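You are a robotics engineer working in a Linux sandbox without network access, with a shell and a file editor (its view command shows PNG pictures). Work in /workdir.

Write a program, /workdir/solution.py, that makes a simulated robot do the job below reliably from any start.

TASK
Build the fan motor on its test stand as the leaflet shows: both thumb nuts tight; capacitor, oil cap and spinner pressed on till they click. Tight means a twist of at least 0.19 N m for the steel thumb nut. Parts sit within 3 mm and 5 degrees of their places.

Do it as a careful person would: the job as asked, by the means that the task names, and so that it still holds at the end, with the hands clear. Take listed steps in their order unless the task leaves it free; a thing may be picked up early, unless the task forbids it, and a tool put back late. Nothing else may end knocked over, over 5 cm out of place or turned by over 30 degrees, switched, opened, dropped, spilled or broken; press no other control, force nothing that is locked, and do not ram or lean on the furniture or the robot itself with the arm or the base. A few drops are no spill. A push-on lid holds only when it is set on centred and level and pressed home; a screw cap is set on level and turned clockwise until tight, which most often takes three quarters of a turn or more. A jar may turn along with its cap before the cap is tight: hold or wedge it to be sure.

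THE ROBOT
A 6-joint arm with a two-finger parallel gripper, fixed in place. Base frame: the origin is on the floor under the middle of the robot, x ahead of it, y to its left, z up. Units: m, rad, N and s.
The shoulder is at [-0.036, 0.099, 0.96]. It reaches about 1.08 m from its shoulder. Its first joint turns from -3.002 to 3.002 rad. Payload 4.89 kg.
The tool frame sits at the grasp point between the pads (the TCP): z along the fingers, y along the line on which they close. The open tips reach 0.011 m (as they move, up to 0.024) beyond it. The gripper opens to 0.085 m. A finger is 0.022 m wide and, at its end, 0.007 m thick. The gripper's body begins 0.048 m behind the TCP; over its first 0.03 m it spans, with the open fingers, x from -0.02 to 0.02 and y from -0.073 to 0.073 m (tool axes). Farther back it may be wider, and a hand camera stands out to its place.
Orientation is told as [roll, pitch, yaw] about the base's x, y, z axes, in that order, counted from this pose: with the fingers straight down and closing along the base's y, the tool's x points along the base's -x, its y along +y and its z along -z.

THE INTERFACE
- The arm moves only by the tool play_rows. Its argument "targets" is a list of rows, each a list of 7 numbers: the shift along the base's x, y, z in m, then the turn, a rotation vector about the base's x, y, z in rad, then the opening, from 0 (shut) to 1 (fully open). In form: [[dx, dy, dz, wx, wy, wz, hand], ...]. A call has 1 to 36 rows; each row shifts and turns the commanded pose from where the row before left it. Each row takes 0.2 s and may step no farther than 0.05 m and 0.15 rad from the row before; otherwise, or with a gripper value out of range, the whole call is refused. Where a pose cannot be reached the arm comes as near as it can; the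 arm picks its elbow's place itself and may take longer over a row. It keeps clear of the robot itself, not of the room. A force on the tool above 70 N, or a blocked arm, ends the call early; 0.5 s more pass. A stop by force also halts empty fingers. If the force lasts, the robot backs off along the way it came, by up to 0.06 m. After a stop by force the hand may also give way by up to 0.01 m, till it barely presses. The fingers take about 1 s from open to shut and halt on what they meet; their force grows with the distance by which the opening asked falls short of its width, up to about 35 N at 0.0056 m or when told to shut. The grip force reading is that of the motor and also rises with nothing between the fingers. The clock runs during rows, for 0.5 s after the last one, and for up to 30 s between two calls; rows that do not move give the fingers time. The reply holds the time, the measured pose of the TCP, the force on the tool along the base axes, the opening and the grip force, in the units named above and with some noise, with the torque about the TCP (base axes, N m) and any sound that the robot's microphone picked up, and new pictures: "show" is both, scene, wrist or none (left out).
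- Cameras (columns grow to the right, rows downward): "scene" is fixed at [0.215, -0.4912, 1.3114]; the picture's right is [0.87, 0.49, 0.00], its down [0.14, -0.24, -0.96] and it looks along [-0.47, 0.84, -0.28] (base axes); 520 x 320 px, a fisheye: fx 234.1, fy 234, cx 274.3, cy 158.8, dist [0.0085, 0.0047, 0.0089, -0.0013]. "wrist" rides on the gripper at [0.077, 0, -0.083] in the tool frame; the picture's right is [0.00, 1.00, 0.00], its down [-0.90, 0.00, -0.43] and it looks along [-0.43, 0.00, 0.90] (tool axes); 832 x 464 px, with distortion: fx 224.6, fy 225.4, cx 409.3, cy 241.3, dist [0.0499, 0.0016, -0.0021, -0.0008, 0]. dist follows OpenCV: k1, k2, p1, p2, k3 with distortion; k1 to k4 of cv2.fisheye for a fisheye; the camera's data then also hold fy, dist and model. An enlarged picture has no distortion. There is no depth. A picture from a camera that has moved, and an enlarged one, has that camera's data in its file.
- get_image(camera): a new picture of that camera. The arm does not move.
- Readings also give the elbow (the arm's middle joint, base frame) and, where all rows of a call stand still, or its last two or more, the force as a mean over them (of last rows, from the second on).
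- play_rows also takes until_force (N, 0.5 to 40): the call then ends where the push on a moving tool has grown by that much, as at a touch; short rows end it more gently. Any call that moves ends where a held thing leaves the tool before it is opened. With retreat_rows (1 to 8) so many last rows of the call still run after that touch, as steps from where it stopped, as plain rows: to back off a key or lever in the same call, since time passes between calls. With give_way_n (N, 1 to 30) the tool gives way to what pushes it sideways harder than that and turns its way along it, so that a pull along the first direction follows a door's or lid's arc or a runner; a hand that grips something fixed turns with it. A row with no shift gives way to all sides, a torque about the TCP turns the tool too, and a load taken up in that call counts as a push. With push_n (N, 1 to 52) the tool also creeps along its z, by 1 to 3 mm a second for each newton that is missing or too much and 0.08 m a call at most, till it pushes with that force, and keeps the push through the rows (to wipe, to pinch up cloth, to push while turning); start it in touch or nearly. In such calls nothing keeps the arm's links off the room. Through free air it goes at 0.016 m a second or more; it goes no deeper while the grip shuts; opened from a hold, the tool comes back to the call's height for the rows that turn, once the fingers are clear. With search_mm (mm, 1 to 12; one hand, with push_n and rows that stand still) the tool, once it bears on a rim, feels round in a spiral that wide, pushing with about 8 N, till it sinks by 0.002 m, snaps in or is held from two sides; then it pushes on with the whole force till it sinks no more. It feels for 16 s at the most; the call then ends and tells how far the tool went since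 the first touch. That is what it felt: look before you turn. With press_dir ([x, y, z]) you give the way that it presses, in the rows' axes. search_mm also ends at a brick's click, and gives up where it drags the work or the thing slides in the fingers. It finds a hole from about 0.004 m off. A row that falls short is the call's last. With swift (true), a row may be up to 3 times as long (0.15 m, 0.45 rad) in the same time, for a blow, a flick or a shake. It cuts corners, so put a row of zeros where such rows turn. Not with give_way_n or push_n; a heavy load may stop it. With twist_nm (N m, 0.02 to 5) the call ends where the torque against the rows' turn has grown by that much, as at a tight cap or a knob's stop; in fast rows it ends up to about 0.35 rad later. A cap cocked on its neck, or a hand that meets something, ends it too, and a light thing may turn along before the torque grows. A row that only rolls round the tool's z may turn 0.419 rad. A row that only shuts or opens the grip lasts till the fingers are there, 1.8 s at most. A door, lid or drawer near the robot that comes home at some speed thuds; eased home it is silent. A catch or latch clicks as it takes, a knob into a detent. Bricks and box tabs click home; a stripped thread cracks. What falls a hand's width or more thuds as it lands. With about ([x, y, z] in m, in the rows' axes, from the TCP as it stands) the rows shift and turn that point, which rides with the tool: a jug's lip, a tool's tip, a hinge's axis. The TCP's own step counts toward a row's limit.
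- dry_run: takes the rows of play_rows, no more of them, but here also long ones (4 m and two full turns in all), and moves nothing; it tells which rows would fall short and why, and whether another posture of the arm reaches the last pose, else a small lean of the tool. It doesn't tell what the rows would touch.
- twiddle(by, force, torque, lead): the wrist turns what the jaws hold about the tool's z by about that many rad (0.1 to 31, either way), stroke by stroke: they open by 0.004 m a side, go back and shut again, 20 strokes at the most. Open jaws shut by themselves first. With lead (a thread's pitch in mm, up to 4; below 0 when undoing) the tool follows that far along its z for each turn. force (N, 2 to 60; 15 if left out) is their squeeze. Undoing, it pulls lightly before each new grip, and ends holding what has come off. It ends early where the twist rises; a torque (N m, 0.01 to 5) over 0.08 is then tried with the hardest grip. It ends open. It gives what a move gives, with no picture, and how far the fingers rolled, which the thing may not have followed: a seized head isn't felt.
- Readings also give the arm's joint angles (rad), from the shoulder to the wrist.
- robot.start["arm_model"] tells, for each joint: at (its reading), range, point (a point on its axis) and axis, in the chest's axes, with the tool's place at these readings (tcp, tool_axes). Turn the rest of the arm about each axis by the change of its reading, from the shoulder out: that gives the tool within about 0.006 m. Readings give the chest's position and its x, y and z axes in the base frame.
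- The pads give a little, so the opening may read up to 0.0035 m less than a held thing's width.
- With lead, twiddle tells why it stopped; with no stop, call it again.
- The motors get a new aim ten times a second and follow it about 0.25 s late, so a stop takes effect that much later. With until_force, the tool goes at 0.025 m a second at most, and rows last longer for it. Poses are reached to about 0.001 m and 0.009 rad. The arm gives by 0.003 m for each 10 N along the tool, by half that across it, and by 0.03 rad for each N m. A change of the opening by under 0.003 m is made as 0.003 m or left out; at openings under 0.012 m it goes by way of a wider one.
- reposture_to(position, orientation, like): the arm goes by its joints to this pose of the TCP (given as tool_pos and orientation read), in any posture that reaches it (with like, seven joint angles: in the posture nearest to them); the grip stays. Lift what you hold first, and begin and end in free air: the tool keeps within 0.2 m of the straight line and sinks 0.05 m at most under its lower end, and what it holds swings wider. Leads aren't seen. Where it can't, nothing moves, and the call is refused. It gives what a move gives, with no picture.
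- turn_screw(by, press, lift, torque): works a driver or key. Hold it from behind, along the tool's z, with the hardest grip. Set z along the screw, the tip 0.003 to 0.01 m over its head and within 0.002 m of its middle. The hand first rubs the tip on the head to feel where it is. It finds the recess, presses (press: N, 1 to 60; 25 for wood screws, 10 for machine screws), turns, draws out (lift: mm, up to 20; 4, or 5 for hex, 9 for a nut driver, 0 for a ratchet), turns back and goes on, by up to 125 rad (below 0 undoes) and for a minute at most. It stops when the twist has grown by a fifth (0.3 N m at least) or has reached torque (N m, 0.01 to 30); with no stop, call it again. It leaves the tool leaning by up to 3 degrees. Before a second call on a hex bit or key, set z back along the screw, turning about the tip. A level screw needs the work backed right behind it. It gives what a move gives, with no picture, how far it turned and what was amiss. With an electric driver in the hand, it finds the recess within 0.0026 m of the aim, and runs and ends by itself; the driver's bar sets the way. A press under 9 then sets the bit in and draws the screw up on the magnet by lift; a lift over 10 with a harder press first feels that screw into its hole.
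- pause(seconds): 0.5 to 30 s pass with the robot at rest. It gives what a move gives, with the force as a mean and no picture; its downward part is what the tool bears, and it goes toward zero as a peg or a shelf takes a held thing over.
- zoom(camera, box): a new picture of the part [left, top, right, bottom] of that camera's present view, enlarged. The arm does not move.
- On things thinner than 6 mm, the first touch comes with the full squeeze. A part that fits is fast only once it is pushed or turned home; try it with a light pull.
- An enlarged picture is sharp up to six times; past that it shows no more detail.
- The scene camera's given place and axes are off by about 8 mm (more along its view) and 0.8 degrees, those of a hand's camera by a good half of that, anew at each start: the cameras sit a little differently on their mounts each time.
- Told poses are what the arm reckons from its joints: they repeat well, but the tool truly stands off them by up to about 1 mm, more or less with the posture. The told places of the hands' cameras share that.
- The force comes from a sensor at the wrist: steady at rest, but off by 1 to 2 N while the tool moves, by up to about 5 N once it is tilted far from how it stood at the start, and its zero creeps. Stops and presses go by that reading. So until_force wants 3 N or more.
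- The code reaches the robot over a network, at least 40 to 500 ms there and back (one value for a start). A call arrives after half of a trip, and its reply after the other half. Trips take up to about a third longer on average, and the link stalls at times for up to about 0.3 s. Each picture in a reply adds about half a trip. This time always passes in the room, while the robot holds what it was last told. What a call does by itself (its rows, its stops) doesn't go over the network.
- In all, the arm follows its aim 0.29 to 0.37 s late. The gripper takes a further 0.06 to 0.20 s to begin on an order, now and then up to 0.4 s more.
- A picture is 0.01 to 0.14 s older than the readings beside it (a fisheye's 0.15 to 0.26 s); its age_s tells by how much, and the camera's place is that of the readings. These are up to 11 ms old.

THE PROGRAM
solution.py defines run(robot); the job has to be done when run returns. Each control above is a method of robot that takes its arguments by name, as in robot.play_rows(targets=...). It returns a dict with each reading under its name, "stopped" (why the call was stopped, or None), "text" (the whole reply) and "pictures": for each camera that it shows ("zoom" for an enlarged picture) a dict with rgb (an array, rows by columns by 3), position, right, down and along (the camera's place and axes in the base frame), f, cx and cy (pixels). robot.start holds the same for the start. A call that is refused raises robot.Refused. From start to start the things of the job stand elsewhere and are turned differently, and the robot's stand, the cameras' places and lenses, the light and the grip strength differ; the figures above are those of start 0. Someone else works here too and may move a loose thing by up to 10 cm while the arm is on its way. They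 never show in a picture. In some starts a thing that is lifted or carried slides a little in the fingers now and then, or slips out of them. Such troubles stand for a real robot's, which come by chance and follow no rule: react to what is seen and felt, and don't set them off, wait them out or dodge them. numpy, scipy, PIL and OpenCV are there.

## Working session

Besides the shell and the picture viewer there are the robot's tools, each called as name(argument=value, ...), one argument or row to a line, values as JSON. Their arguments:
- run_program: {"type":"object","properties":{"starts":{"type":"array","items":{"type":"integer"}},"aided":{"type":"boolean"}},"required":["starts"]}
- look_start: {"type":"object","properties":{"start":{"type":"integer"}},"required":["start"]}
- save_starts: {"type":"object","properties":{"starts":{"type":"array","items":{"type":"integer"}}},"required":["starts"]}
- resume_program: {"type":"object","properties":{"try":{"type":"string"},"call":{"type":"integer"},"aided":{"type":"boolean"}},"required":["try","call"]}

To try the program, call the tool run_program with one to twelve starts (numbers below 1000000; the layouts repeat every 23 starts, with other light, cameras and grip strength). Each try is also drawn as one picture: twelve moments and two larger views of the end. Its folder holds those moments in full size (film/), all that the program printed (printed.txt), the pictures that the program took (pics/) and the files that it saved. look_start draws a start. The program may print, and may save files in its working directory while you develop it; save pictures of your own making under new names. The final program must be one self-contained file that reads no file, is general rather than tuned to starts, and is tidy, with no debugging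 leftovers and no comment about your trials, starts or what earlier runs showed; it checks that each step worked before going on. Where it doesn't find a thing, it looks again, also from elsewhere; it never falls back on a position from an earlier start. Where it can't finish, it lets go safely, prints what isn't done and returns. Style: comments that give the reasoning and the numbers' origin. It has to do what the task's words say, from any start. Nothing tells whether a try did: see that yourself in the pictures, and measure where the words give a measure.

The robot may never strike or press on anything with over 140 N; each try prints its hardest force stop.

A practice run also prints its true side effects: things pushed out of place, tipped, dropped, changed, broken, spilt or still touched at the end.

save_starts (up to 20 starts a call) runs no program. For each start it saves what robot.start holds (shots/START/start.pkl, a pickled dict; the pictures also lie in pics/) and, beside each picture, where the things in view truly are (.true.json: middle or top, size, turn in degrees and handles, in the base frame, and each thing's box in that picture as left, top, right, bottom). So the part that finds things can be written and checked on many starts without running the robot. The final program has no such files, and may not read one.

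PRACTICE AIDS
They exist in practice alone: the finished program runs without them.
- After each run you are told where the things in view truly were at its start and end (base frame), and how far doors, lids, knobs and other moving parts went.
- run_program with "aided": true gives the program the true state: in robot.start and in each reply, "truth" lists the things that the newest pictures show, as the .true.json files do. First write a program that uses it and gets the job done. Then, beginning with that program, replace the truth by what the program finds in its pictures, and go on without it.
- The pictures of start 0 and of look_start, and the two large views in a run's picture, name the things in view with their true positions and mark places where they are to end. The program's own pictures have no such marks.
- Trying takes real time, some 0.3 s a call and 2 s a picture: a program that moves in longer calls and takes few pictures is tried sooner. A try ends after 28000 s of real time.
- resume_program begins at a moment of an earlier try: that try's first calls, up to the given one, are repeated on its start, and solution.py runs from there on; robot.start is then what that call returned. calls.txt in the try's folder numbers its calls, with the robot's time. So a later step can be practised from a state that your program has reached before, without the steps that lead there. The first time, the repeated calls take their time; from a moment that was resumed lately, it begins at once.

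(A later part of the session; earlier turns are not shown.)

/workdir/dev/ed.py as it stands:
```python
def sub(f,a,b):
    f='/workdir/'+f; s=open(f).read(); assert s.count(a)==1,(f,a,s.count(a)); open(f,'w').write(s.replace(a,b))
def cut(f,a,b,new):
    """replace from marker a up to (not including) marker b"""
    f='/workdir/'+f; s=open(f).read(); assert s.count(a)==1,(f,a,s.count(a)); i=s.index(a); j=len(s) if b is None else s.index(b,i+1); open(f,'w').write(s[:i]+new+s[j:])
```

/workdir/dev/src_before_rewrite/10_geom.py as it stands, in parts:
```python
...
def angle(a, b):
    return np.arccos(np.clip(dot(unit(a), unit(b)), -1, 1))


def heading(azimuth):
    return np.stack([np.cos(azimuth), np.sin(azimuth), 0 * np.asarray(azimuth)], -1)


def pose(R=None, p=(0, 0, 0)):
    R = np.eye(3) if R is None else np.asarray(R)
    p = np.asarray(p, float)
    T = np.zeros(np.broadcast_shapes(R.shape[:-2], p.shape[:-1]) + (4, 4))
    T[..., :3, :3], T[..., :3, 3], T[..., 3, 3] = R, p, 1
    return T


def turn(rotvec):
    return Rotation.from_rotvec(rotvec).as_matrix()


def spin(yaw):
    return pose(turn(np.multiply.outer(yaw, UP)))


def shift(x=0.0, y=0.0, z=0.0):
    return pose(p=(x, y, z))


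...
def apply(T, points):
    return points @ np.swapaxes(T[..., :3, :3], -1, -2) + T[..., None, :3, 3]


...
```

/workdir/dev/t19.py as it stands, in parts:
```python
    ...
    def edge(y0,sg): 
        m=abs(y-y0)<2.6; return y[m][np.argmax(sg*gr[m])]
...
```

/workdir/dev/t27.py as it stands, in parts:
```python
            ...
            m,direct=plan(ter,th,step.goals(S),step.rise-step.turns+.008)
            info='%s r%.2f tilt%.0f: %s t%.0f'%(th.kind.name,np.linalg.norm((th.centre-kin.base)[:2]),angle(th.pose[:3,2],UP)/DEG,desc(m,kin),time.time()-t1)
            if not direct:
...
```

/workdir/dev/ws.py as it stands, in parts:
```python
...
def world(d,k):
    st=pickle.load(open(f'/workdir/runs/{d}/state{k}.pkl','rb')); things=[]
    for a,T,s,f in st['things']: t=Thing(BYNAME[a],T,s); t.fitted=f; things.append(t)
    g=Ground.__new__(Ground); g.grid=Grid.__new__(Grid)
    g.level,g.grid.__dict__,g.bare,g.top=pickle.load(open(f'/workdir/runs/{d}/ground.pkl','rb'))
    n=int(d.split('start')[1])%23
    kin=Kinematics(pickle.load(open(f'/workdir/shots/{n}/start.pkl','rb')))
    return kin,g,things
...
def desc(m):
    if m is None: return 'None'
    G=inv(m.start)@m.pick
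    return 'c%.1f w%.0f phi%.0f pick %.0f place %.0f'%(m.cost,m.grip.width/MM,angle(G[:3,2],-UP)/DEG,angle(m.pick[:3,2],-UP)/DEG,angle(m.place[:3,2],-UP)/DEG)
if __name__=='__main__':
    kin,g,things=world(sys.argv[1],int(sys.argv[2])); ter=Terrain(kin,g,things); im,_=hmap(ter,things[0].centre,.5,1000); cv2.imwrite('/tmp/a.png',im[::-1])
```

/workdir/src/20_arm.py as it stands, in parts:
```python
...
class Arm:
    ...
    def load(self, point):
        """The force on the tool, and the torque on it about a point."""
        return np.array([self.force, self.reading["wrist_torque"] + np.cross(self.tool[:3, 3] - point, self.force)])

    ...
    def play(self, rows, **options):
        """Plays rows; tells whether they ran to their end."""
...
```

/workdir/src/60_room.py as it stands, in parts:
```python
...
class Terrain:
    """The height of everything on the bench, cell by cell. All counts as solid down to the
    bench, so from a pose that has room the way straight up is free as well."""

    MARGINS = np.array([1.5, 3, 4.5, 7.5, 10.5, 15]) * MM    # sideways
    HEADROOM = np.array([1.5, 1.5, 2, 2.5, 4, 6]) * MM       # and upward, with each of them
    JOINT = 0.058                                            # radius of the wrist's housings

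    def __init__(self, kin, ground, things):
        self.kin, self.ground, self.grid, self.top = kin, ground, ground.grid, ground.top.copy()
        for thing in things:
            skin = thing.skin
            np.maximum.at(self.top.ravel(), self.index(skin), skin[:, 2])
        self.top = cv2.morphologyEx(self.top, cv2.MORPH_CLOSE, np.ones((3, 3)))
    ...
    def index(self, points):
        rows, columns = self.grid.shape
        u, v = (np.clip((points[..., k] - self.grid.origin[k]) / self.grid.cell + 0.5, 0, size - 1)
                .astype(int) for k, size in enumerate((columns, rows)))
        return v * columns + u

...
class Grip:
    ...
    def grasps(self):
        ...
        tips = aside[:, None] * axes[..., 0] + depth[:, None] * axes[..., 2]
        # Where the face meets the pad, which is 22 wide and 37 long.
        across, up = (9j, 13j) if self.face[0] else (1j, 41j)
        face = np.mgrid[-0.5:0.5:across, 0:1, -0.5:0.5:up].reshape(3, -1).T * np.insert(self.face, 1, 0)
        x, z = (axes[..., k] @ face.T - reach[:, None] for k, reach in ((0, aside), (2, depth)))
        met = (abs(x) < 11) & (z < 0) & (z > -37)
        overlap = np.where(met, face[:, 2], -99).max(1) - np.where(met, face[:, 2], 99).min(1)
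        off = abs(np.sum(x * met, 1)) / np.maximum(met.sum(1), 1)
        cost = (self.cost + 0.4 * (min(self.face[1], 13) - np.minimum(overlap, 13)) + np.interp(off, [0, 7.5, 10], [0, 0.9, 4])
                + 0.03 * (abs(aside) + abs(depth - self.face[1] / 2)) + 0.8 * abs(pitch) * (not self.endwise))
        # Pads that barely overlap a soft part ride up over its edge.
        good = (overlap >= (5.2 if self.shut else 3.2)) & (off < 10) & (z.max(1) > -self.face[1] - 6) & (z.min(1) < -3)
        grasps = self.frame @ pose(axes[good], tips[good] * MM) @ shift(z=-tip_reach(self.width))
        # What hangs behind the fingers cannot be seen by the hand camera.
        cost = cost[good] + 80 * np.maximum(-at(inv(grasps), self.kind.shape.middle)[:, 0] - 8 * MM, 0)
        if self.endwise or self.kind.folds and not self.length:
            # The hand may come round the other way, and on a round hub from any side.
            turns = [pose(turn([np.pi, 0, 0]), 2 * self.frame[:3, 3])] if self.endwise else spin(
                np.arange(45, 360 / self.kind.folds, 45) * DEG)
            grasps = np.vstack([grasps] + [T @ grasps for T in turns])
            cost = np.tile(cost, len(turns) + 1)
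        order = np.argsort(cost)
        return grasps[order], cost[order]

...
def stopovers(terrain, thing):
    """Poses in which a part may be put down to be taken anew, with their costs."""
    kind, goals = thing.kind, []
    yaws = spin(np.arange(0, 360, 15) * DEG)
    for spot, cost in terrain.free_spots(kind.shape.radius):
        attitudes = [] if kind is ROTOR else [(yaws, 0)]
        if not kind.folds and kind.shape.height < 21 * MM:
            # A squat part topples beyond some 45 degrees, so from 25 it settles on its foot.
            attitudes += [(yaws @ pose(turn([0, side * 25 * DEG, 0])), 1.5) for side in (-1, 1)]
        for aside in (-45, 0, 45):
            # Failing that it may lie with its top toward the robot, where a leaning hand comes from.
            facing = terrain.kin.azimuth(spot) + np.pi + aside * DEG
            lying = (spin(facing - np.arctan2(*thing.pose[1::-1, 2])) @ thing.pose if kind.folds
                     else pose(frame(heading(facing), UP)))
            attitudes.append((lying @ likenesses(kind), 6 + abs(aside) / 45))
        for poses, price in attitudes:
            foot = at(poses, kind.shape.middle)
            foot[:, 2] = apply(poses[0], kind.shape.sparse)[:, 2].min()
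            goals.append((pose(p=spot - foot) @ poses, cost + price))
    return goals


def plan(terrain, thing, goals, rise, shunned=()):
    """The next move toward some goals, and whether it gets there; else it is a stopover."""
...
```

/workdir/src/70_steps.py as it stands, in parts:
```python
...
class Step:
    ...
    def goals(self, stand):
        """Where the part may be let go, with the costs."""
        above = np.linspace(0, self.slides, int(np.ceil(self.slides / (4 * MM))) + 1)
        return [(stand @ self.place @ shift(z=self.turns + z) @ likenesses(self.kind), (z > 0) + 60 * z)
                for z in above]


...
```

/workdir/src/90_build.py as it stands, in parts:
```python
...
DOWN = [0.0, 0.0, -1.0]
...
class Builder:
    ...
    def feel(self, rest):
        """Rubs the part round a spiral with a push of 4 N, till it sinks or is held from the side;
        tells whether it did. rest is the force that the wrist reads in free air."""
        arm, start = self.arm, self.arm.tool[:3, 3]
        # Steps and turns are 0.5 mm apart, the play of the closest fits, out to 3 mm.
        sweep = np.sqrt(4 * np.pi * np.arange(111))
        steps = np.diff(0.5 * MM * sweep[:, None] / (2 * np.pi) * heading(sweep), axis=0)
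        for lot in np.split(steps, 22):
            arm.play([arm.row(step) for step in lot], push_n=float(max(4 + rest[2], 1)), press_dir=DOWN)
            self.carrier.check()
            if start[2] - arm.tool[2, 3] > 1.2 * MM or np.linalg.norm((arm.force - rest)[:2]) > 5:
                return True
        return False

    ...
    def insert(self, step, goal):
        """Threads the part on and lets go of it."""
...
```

```bash
cd /workdir; python3 - <<'EOF'
import sys; sys.path.insert(0,'dev')
from ed import *
sub('src/90_build.py','''        for lot in np.split(steps, 22):
            arm.play([arm.row(step) for step in lot], push_n=float(max(4 + rest[2], 1)), press_dir=DOWN)''','''        for lot in np.split(steps, 22):
            # The robot's push goes by the wrist's reading, from which it takes off the part's weight.
            arm.play([arm.row(step) for step in lot], push_n=float(4 + max(rest[2], -0.5)), press_dir=DOWN)''')
EOF
grep -h -A2 "slipped out" runs/02[2345]*/trace.txt | grep -E "confirm .* False" | sed 's/  */ /g' | cut -c1-140; grep -h "left the tool" runs/02[2345]*/trace.txt | sed 's/  */ /g' | cut -c1-110
cd dev; cat > t45.py <<'EOF'
"""scatter parts round the motor; how often is there no grasp?"""
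from ws import *
def scatter(rng,d,k,R=.1):
    kin,g,things=world(d,k); step=STEPS[k]; th=[t for t in things if t.kind is step.kind and not t.fitted][0]
    ter=Terrain(kin,g,[t for t in things if t is not th]); kind=th.kind
    for _ in range(300):
        tilt=rng.choice([0,180,90] if kind not in(FELT,CAP,FAN,STATOR,REAR,FRONT,ROTOR) else [90] if kind is ROTOR else [0,0,180])*DEG
        T=spin(rng.uniform(0,7))@pose(turn([tilt,0,0]))@spin(rng.uniform(0,7))
        c=things[0].centre+R*np.sqrt(rng.uniform())*heading(rng.uniform(0,7)); T=shift(*(c-at(T,kind.shape.middle)))@T
        P=apply(T,kind.shape.skin); h=ter.top.ravel()[ter.index(P)]; T=shift(z=(h-P[:,2]).max())@T; P=apply(T,kind.shape.skin)
        low=P[:,2]<P[:,2].min()+1.5*MM
        if np.mean(P[low,2]-h[low]<2*MM)>.8: th.pose=T; return kin,g,things,th,ter,step,tilt
if __name__=='__main__':
    rng=np.random.default_rng(int(sys.argv[1])); t0=time.time(); runs=['025_start%d'%n for n in (2,19,6,7,8)]+['024_start%d'%n for n in (1,3,5)]; bad=[]
    while time.time()-t0<float(sys.argv[2]):
        d,k=rng.choice(runs),rng.integers(17); r=scatter(rng,d,k)
        if r is None: continue
        kin,g,things,th,ter,step,tilt=r; t1=time.time(); S=things[0].pose
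        m,direct=plan(ter,th,step.goals(S),step.rise-step.turns+.008)
        print(d,k,th.kind.name,'tilt%.0f'%(tilt/DEG),np.round(at(inv(S),th.centre)/MM),desc(m),direct,'t%.0f'%(time.time()-t1),flush=True)
        if m is None: bad.append((d,k,th.pose)); pickle.dump(bad,open('cal/bad%s.pkl'%sys.argv[1],'wb'))
EOF
export OMP_NUM_THREADS=1 OPENBLAS_NUM_THREADS=1; (python3 t45.py 1 480 > /tmp/o1 2>&1 & python3 t45.py 2 480 > /tmp/o2 2>&1; wait); cat /tmp/o1 /tmp/o2 | wc -l; cat /tmp/o1 /tmp/o2 | grep None | sort -k2 -n
```

```text
 #821 confirm bearing False s0.93 [393.28 767.61 922.2 ] tilt0.5 yaw64.9 | true d[ -1.3 -3.6 -153.2] tilt 0 (est 0) cpu1
 #246 confirm red bracket False s0.77 [445.76 654.05 892.51] tilt5.9 yaw25.2 | true d[ -38.9 12.8 -123.5] tilt 0 (est 6) cpu10
 #286 confirm red bracket False s0.71 [269.36 733.54 876.84] tilt11.5 yaw39.3 | true d[ -1.6 1.8 -103.6] tilt 11 (est 12) cpu13
 #553 confirm thumb nut False s0.92 [535.01 429.32 936.92] tilt0.2 yaw-26.6 | true d[ 43. -18.3 -175.4] tilt 54 (est 0) cpu1
 #1032 confirm bearing False s0.86 [258.31 577.34 922.07] tilt0.1 yaw56.5 | true d[ 0.7 -1.3 -153.1] tilt 0 (est 0) cpu1
 #582 confirm silver bracket False s0.67 [463.55 809.4 913.37] tilt0.3 yaw140.2 | true d[ 7.4 12.7 -144.9] tilt 0 (est 0) cpu8
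 #240 confirm bearing False s0.88 [415.05 633.1 871.38] tilt0.3 yaw52.6 | true d[ -51.1 27.9 -102.4] tilt 0 (est 0) cpu1
 #535 confirm thumb nut False s0.83 [572.96 280.62 900.34] tilt0.3 yaw11.6 | true d[ 0.1 0.4 -131.8] tilt 0 (est 0) cpu1
 #830 confirm felt ring False s0.86 [202.45 895.34 806.57] tilt0.4 yaw44.6 | true d[ -1.5 -1.3 -32.1] tilt 0 (est 0) cpu1
 #812 t1827 [ 14.94 -210.85 161.57] F [-0.3 0.3 -0.1] Tz-0.03 w0.0 heard: thud stopped in row 6: the held thin
 #237 t498 [ 49.49 -88.6 131.89] F [-0.5 -0.3 -0.2] Tz0.01 w0.0 heard: thud stopped in row 10: the held thing 
 #267 t543 until=15 [346.91 -59.21 25.82] F [-0.4 0.1 0. ] Tz0.01 w23.5 stopped in row 4: the held thing left 
 #369 t714 until=3.5 [-0.5 0.26 43.54] F [-0.8 0. 0.6] Tz0.00 w23.5 stopped in row 10: the held thing left the
 #278 t624 [-216.82 -98.57 117.13] F [-0.6 -1.1 -0.1] Tz0.02 w0.0 stopped in row 4: the held thing left the to
 #544 t1288 [ 76.33 -19.86 176.56] F [ 0.8 -0.7 -0.5] Tz-0.01 w0.0 heard: thud stopped in row 12: the held thi
 #1023 t2548 [-233.14 -72.57 161.72] F [ 1.3 -0.9 -0.3] Tz-0.02 w0.0 heard: thud stopped in row 6: the held th
 #573 t1207 [ -84.85 -319.21 153.06] F [0.6 0.1 1.2] Tz-0.01 w0.0 stopped in row 5: the held thing left the to
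 #232 t486 [ 40.34 -115.76 111.47] F [-0.5 -0.1 0.2] Tz0.01 w0.0 heard: thud stopped in row 4: the held thing 
 #527 t1065 [163.16 250.45 140.43] F [-0.6 -0.2 -0.4] Tz0.01 w0.0 stopped in row 5: the held thing left the to
 #821 t1697 until=15 [-195.14 262.48 46.17] F [ 0. -0.4 -0.8] Tz-0.03 w22.8 stopped in row 8: the held thing l
277
024_start3 0 capacitor tilt90 [-9. -2. 26.] None True t4
024_start3 4 bearing tilt0 [ 38. -36.  20.] None True t4
025_start2 4 bearing tilt0 [ 57. -14.  20.] None True t3
025_start6 4 bearing tilt180 [23. 76.  7.] None True t3
024_start1 5 felt ring tilt0 [ 46. -79.   3.] None True t2
024_start1 5 felt ring tilt0 [-72. -42.  17.] None True t2
024_start1 5 felt ring tilt180 [74. 27. 17.] None True t2
024_start3 5 felt ring tilt0 [-62. -31.  17.] None True t1
024_start5 5 felt ring tilt0 [ 31. -52.  17.] None True t2
024_start5 5 felt ring tilt0 [-68. -34.  17.] None True t2
025_start19 5 felt ring tilt0 [-12.  93.   3.] None True t2
025_start19 5 felt ring tilt0 [-23. -49.  17.] None True t1
025_start2 5 felt ring tilt0 [15. 46. 17.] None True t2
025_start2 5 felt ring tilt0 [59. 33. 17.] None True t2
025_start2 5 felt ring tilt180 [-63.  42.  17.] None True t2
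025_start6 5 felt ring tilt0 [43. 78.  3.] None True t2
024_start3 8 spacer tilt90 [ 25. -70.   7.] None True t3
024_start3 9 silver bracket tilt180 [63. 38. 24.] None True t12
025_start19 9 silver bracket tilt180 [53. 36. 24.] None True t13
024_start1 10 thumb nut tilt180 [21. 51. 19.] None True t3
025_start2 10 thumb nut tilt180 [ 5. 72.  6.] None True t3
025_start6 10 thumb nut tilt180 [ 34. -84.   6.] None True t3
025_start7 10 thumb nut tilt180 [-75.  11.  19.] None True t2
025_start7 10 thumb nut tilt180 [37. 82.  6.] None True t3
024_start3 11 thumb nut tilt180 [-54.  83.   6.] None True t2
024_start3 11 thumb nut tilt180 [26. 95.  6.] None True t2
024_start5 11 thumb nut tilt180 [-1. 46. 19.] None True t2
025_start2 11 thumb nut tilt180 [-49.  36.  19.] None True t2
024_start1 13 felt ring tilt180 [-72.   5.  17.] None True t2
024_start1 13 felt ring tilt180 [-75.  14.  17.] None True t2
024_start3 13 felt ring tilt0 [ 35. -51.  17.] None True t2
024_start3 13 felt ring tilt0 [-24. -45.  17.] None True t2
024_start3 13 felt ring tilt0 [11. 79.  4.] None True t1
024_start3 13 felt ring tilt180 [-59. -33.  17.] None True t2
024_start5 13 felt ring tilt0 [-29.  84.   3.] None True t2
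024_start5 13 felt ring tilt0 [24. 80.  3.] None True t2
024_start5 13 felt ring tilt180 [-43.  79.   3.] None True t2
025_start19 13 felt ring tilt0 [ 58. -76.   3.] None True t2
025_start19 13 felt ring tilt180 [-40. -89.   3.] None True t1
025_start19 13 felt ring tilt180 [-68. -15.  17.] None True t2
025_start2 13 felt ring tilt0 [-75.  -0.  17.] None True t1
025_start7 13 felt ring tilt0 [ 24. -83.   3.] None True t2
025_start7 13 felt ring tilt0 [-18.  45.  17.] None True t2
025_start7 13 felt ring tilt0 [-42.  83.   3.] None True t2
025_start7 13 felt ring tilt180 [-43.  77.   3.] None True t2
025_start8 13 felt ring tilt0 [-19.  85.   3.] None True t2
025_start8 13 felt ring tilt0 [-45.  78.   3.] None True t2
025_start8 13 felt ring tilt180 [ 10. -94.   3.] None True t2
025_start8 13 felt ring tilt180 [61. 35. 17.] None True t1
025_start8 13 felt ring tilt180 [66. 37. 16.] None True t2
024_start1 14 oil cap tilt180 [ 4. 79.  9.] None True t2
025_start19 14 oil cap tilt0 [68.  7. 22.] None True t3
024_start3 16 spinner tilt180 [ 3. 88. 10.] None True t2
024_start3 16 spinner tilt180 [-41.  74.  10.] None True t2
024_start3 16 spinner tilt90 [13. 90. 11.] None True t2
024_start5 16 spinner tilt90 [ 4. 96. 11.] None True t3
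025_start19 16 spinner tilt180 [ 12.  40. 129.] None True t3
025_start19 16 spinner tilt90 [-31. -83.  11.] None True t2
025_start6 16 spinner tilt90 [-47. -83.  11.] None True t2
025_start8 16 spinner tilt0 [60. 74. 10.] None True t2
025_start8 16 spinner tilt180 [65. 49. 23.] None True t2
```

```bash
cd /workdir; python3 - <<'EOF'
import sys; sys.path.insert(0,'dev')
from ed import *
sub('src/60_room.py','HEADROOM = np.array([1.5, 1.5, 2, 2.5, 4, 6]) * MM ','HEADROOM = np.array([0.4, 1.5, 2, 2.5, 4, 6]) * MM ')
sub('src/60_room.py','''        cost = (self.cost + 0.4 * (min(self.face[1], 13) - np.minimum(overlap, 13)) + np.interp(off, [0, 7.5, 10], [0, 0.9, 4])
                + 0.03 * (abs(aside) + abs(depth - self.face[1] / 2)) + 0.8 * abs(pitch) * (not self.endwise))
        # Pads that barely overlap a soft part ride up over its edge.
        good = (overlap >= (5.2 if self.shut else 3.2)) & (off < 10) & (z.max(1) > -self.face[1] - 6) & (z.min(1) < -3)
''','''        cost = (self.cost + 0.4 * (min(self.face[1], 13) - np.minimum(overlap, 13))
                + np.interp(off, [0, 7.5, 10], [0, 0.9, 4]) + 0.8 * abs(pitch) * (not self.endwise)
                + 0.03 * (abs(aside) + abs(depth - self.face[1] / 2)))
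        if self.shut:
            # Pads that barely overlap a soft part may ride up over its edge.
            cost += 7 * np.maximum(5.2 - overlap, 0)
        good = (overlap >= 3.2) & (off < 10) & (z.max(1) > -self.face[1] - 6) & (z.min(1) < -3)
''')
sub('src/60_room.py','''        for poses, price in attitudes:
''','''        if np.linalg.norm((thing.centre - spot)[:2]) > 0.1:
            # Or it is only brought out into the open, as it lies.
            attitudes.append((yaws @ thing.pose, 14))
        for poses, price in attitudes:
''')
EOF
cd dev; cat > t46.py <<'EOF'
from ws import *
for d,k,T in pickle.load(open('cal/bad%s.pkl'%sys.argv[1],'rb')):
    kin,g,things=world(d,k); step=STEPS[k]; th=[t for t in things if t.kind is step.kind and not t.fitted][0]; th.pose=T
    ter=Terrain(kin,g,[t for t in things if t is not th]); S=things[0].pose; t1=time.time()
    m,direct=plan(ter,th,step.goals(S),step.rise-step.turns+.008)
    print(d,k,th.kind.name,'tilt%.0f'%(angle(T[:3,2],UP)/DEG),np.round(at(inv(S),th.centre)/MM),desc(m),direct,'t%.0f'%(time.time()-t1),flush=True)
EOF
export OMP_NUM_THREADS=1 OPENBLAS_NUM_THREADS=1; (python3 t46.py 1 > /tmp/o1 2>&1 & python3 t46.py 2 > /tmp/o2 2>&1; wait); cat /tmp/o1 /tmp/o2 | sort -k2 -n | cut -c5-
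```

```text
start3 0 capacitor tilt90 [-9. -2. 26.] None True t4
start3 4 bearing tilt0 [ 38. -36.  20.] None True t3
start2 4 bearing tilt0 [ 57. -14.  20.] None True t4
start6 4 bearing tilt180 [23. 76.  7.] None True t3
start1 5 felt ring tilt0 [ 46. -79.   3.] c7.6 w28 phi0 pick 0 place 0 True t1
start1 5 felt ring tilt0 [-72. -42.  17.] c7.6 w28 phi0 pick 0 place 0 True t1
start1 5 felt ring tilt180 [74. 27. 17.] c7.6 w28 phi0 pick 0 place 0 True t1
start3 5 felt ring tilt0 [-62. -31.  17.] c7.6 w28 phi0 pick 0 place 0 True t1
start5 5 felt ring tilt0 [ 31. -52.  17.] c8.6 w28 phi0 pick 0 place 0 True t1
start5 5 felt ring tilt0 [-68. -34.  17.] c7.5 w28 phi0 pick 0 place 0 True t1
start19 5 felt ring tilt0 [-12.  93.   3.] c7.6 w28 phi0 pick 0 place 0 True t1
start19 5 felt ring tilt0 [-23. -49.  17.] c7.7 w28 phi0 pick 0 place 0 True t1
start2 5 felt ring tilt0 [15. 46. 17.] c7.6 w28 phi0 pick 0 place 0 True t1
start2 5 felt ring tilt0 [59. 33. 17.] c7.5 w28 phi0 pick 0 place 0 True t1
start2 5 felt ring tilt180 [-63.  42.  17.] c7.4 w28 phi0 pick 0 place 0 True t1
start6 5 felt ring tilt0 [43. 78.  3.] c10.0 w28 phi0 pick 0 place 25 False t2
start3 8 spacer tilt90 [ 25. -70.   7.] None True t3
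start3 9 silver bracket tilt180 [63. 38. 24.] None True t9
start19 9 silver bracket tilt180 [53. 36. 24.] None True t10
start1 10 thumb nut tilt180 [21. 51. 19.] c22.9 w25 phi165 pick 15 place 15 False t2
start2 10 thumb nut tilt180 [ 5. 72.  6.] c21.8 w25 phi180 pick 0 place 0 False t2
start6 10 thumb nut tilt180 [ 34. -84.   6.] c19.2 w25 phi180 pick 0 place 0 False t3
start7 10 thumb nut tilt180 [-75.  11.  19.] c19.5 w25 phi165 pick 15 place 15 False t2
start7 10 thumb nut tilt180 [37. 82.  6.] c18.9 w25 phi180 pick 0 place 0 False t2
start3 11 thumb nut tilt180 [-54.  83.   6.] c19.5 w25 phi180 pick 0 place 0 False t2
start3 11 thumb nut tilt180 [26. 95.  6.] c18.3 w25 phi180 pick 0 place 0 False t2
start5 11 thumb nut tilt180 [-1. 46. 19.] c22.2 w25 phi165 pick 15 place 15 False t2
start2 11 thumb nut tilt180 [-49.  36.  19.] c22.0 w25 phi165 pick 15 place 15 False t2
start1 13 felt ring tilt180 [-72.   5.  17.] c7.1 w28 phi0 pick 0 place 0 True t1
start1 13 felt ring tilt180 [-75.  14.  17.] c6.8 w28 phi0 pick 0 place 0 True t1
start3 13 felt ring tilt0 [ 35. -51.  17.] None True t2
start3 13 felt ring tilt0 [-24. -45.  17.] c11.5 w28 phi48 pick 48 place 23 False t2
start3 13 felt ring tilt0 [11. 79.  4.] c7.0 w28 phi0 pick 0 place 0 True t1
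start3 13 felt ring tilt180 [-59. -33.  17.] c7.1 w28 phi0 pick 0 place 0 True t1
start5 13 felt ring tilt0 [-29.  84.   3.] c6.9 w28 phi0 pick 0 place 0 True t1
start5 13 felt ring tilt0 [24. 80.  3.] c6.9 w28 phi0 pick 0 place 0 True t1
start5 13 felt ring tilt180 [-43.  79.   3.] c7.3 w28 phi0 pick 0 place 0 True t1
start19 13 felt ring tilt0 [ 58. -76.   3.] c7.8 w28 phi0 pick 0 place 0 True t1
start19 13 felt ring tilt180 [-40. -89.   3.] c6.4 w28 phi0 pick 0 place 0 True t1
start19 13 felt ring tilt180 [-68. -15.  17.] c6.7 w28 phi0 pick 0 place 0 True t1
start2 13 felt ring tilt0 [-75.  -0.  17.] c7.9 w28 phi0 pick 0 place 0 True t1
start7 13 felt ring tilt0 [ 24. -83.   3.] c6.4 w28 phi0 pick 0 place 0 True t1
start7 13 felt ring tilt0 [-18.  45.  17.] c13.9 w28 phi6 pick 6 place 6 True t2
start7 13 felt ring tilt0 [-42.  83.   3.] c6.6 w28 phi0 pick 0 place 0 True t1
start7 13 felt ring tilt180 [-43.  77.   3.] c6.7 w28 phi0 pick 0 place 0 True t1
start8 13 felt ring tilt0 [-19.  85.   3.] c6.9 w28 phi0 pick 0 place 0 True t1
start8 13 felt ring tilt0 [-45.  78.   3.] c7.8 w28 phi0 pick 0 place 0 True t1
start8 13 felt ring tilt180 [ 10. -94.   3.] c6.4 w28 phi0 pick 0 place 0 True t1
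start8 13 felt ring tilt180 [61. 35. 17.] c6.9 w28 phi0 pick 0 place 0 True t1
start8 13 felt ring tilt180 [66. 37. 16.] c6.5 w28 phi0 pick 0 place 0 True t1
start1 14 oil cap tilt180 [ 4. 79.  9.] c19.4 w34 phi180 pick 0 place 0 False t3
start19 14 oil cap tilt0 [68.  7. 22.] None True t3
start3 16 spinner tilt180 [ 3. 88. 10.] c23.2 w22 phi165 pick 15 place 15 False t2
start3 16 spinner tilt180 [-41.  74.  10.] c26.2 w22 phi165 pick 15 place 15 False t2
start3 16 spinner tilt90 [13. 90. 11.] None True t2
start5 16 spinner tilt90 [ 4. 96. 11.] None True t2
start19 16 spinner tilt180 [ 12.  40. 129.] c19.2 w22 phi165 pick 15 place 15 False t3
start19 16 spinner tilt90 [-31. -83.  11.] None True t2
start6 16 spinner tilt90 [-47. -83.  11.] None True t2
start8 16 spinner tilt0 [60. 74. 10.] None True t2
start8 16 spinner tilt180 [65. 49. 23.] c22.3 w22 phi165 pick 15 place 15 False t2
```

```bash
cd /workdir/dev; cat > t47.py <<'EOF'
"""drop parts anywhere; follow the chain of stopovers"""
from ws import *
def scatter(rng,d,k):
    kin,g,things=world(d,k); step=STEPS[k]; th=[t for t in things if t.kind is step.kind and not t.fitted][0]
    ter=Terrain(kin,g,[t for t in things if t is not th]); kind=th.kind; c0=th.centre
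    tilt=rng.choice([0,180,90] if kind not in(FELT,FAN,STATOR,ROTOR) else [90] if kind is ROTOR else [0,180])*DEG
    for _ in range(300):
        T=spin(rng.uniform(0,7))@pose(turn([tilt,0,0]))
        c=c0+rng.uniform(0,.4)*(things[0].centre-c0)+.09*np.sqrt(rng.uniform())*heading(rng.uniform(0,7)); T=shift(*(c-at(T,kind.shape.middle)))@T
        P=apply(T,kind.shape.skin); h=ter.top.ravel()[ter.index(P)]; T=shift(z=(h-P[:,2]).max())@T; P=apply(T,kind.shape.skin)
        low=P[:,2]<P[:,2].min()+1.5*MM
        if np.mean(P[low,2]-h[low]<2*MM)>.8 and P[:,2].min()<g.level+.035: th.pose=T; return kin,g,things,th,ter,step,tilt
def settle(th,m,g):
    tl=angle(m.goal[:3,2],UP)/DEG; th.pose=m.goal if tl>30 or th.kind.folds else shift(*m.goal[:2,3],g.level)
if __name__=='__main__':
    rng=np.random.default_rng(int(sys.argv[1])); t0=time.time(); runs=['025_start%d'%n for n in (2,19,6,7,8)]+['024_start%d'%n for n in (1,3,5)]; bad=[]
    while time.time()-t0<float(sys.argv[2]):
        d,k=rng.choice(runs),rng.integers(17); r=scatter(rng,d,k)
        if r is None: continue
        kin,g,things,th,ter,step,tilt=r; t1=time.time(); S=things[0].pose; T0=th.pose; out=[]; rr=np.linalg.norm((th.centre-kin.base)[:2])
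        for a in range(5):
            m,direct=plan(ter,th,step.goals(S),step.rise-step.turns+.008)
            out.append('None' if m is None else 'c%.0f(%.0f>%.0f)t%.0f'%(m.cost,angle(m.pick[:3,2],-UP)/DEG,angle(m.place[:3,2],-UP)/DEG,angle(m.goal[:3,2],UP)/DEG))
            if direct: break
            settle(th,m,g)
        ok=direct and m is not None
        print('OK ' if ok else 'BAD',d[9:],k,th.kind.name.split()[-1],'tilt%.0f r%.2f'%(tilt/DEG,rr),*out,'%.0fs'%(time.time()-t1),flush=True)
        if not ok: bad.append((d,k,T0)); pickle.dump(bad,open('cal/bad%s.pkl'%sys.argv[1],'wb'))
EOF
export OMP_NUM_THREADS=1 OPENBLAS_NUM_THREADS=1; (python3 t47.py 3 500 > /tmp/o1 2>&1 & python3 t47.py 4 500 > /tmp/o2 2>&1; wait); cat /tmp/o1 /tmp/o2 | wc -l; cat /tmp/o1 /tmp/o2 | grep BAD | sort -k3 -n; cat /tmp/o1 /tmp/o2 | grep OK | grep -E "tilt(90|180)" | grep -E "nut|cap |spinner|bracket|blade|capacitor" | sort -k4,5 | awk '{k=$4$5; if(c[k]++<2) print}'
```

```text
108
BAD 1 3 bracket tilt90 r0.73 c10(0>0)t90 c10(0>0)t90 c10(0>0)t90 c10(0>0)t90 c10(0>0)t90 62s
BAD 1 3 bracket tilt90 r0.75 c11(0>0)t90 c10(0>0)t90 c10(0>0)t90 c10(0>0)t90 c10(0>0)t90 66s
BAD 1 3 bracket tilt90 r0.76 c11(18>18)t90 c10(0>0)t90 c10(0>0)t90 c10(0>0)t90 c10(0>0)t90 62s
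BAD 6 3 bracket tilt180 r0.65 c9(15>15)t180 c9(15>15)t180 c9(15>15)t180 c9(15>15)t180 c9(15>15)t180 48s
BAD 6 3 bracket tilt180 r0.74 c9(15>15)t180 c9(15>15)t180 c9(15>15)t180 c9(15>15)t180 c9(15>15)t180 48s
BAD 7 3 bracket tilt180 r0.73 c12(30>30)t180 c9(15>15)t180 c9(15>15)t180 c9(15>15)t180 c9(15>15)t180 48s
BAD 7 3 bracket tilt90 r0.87 c10(0>0)t90 c10(0>0)t90 c10(0>0)t90 c10(0>0)t90 c10(0>0)t90 65s
BAD 19 9 bracket tilt180 r1.01 None 9s
BAD 3 9 bracket tilt180 r0.87 c9(15>15)t180 c9(15>15)t180 c9(15>15)t180 c9(15>15)t180 c9(15>15)t180 45s
BAD 7 9 bracket tilt180 r1.02 c11(30>30)t180 c10(15>15)t180 c10(15>15)t180 c10(15>15)t180 c10(15>15)t180 49s
BAD 8 9 bracket tilt180 r0.81 c11(15>15)t180 c10(15>15)t180 c10(15>15)t180 c10(15>15)t180 c10(15>15)t180 46s
BAD 1 10 nut tilt180 r0.73 c19(0>0)t180 c19(0>0)t180 c19(0>0)t180 c19(0>0)t180 c19(0>0)t180 11s
BAD 19 10 nut tilt180 r0.72 c19(0>0)t180 c19(0>0)t180 c19(0>0)t180 c19(0>0)t180 c19(0>0)t180 11s
BAD 2 11 nut tilt180 r0.70 c19(0>0)t180 c19(0>0)t180 c19(0>0)t180 c19(0>0)t180 c19(0>0)t180 12s
BAD 8 11 nut tilt180 r0.69 c19(0>0)t180 c20(0>0)t180 c19(0>0)t180 c20(0>0)t180 c19(0>0)t180 11s
BAD 3 15 blade tilt180 r0.87 c13(15>15)t180 c13(15>15)t180 c13(15>15)t180 c13(15>15)t180 c13(15>15)t180 44s
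BAD 5 15 blade tilt180 r0.80 c13(15>15)t180 c13(15>15)t180 c13(15>15)t180 c13(15>15)t180 c13(15>15)t180 48s
BAD 7 15 blade tilt180 r0.83 c14(30>30)t180 c13(15>15)t180 c13(15>15)t180 c13(15>15)t180 c13(15>15)t180 44s
OK  1 9 bracket tilt90 r0.91 c10(15>15)t90 c10(42>48)t0 c1(0>0)t0 25s
OK  5 14 cap tilt180 r0.69 c14(60>30)t90 c9(42>48)t0 5s
OK  3 0 capacitor tilt180 r0.75 c14(45>45)t90 c5(50>40)t0 6s
OK  3 0 capacitor tilt180 r0.75 c14(45>45)t90 c5(50>40)t0 6s
OK  2 0 capacitor tilt90 r0.98 c10(30>0)t90 c5(42>48)t0 5s
OK  3 0 capacitor tilt90 r0.67 c5(50>40)t0 2s
OK  3 10 nut tilt180 r0.68 c18(0>0)t180 c20(60>30)t90 c5(35>55)t0 5s
OK  5 10 nut tilt90 r0.74 c9(28>37)t25 c0(0>0)t0 2s
OK  7 11 nut tilt90 r0.77 c7(52>40)t0 1s
OK  19 16 spinner tilt180 r0.80 c15(60>30)t90 c6(22>43)t25 c1(0>0)t0 5s
OK  19 16 spinner tilt180 r0.89 c15(60>30)t90 c6(22>43)t25 c1(0>0)t0 5s
OK  1 16 spinner tilt90 r0.68 c6(22>43)t25 c1(0>0)t0 2s
OK  3 16 spinner tilt90 r0.74 c5(35>30)t25 c1(0>0)t0 2s
```

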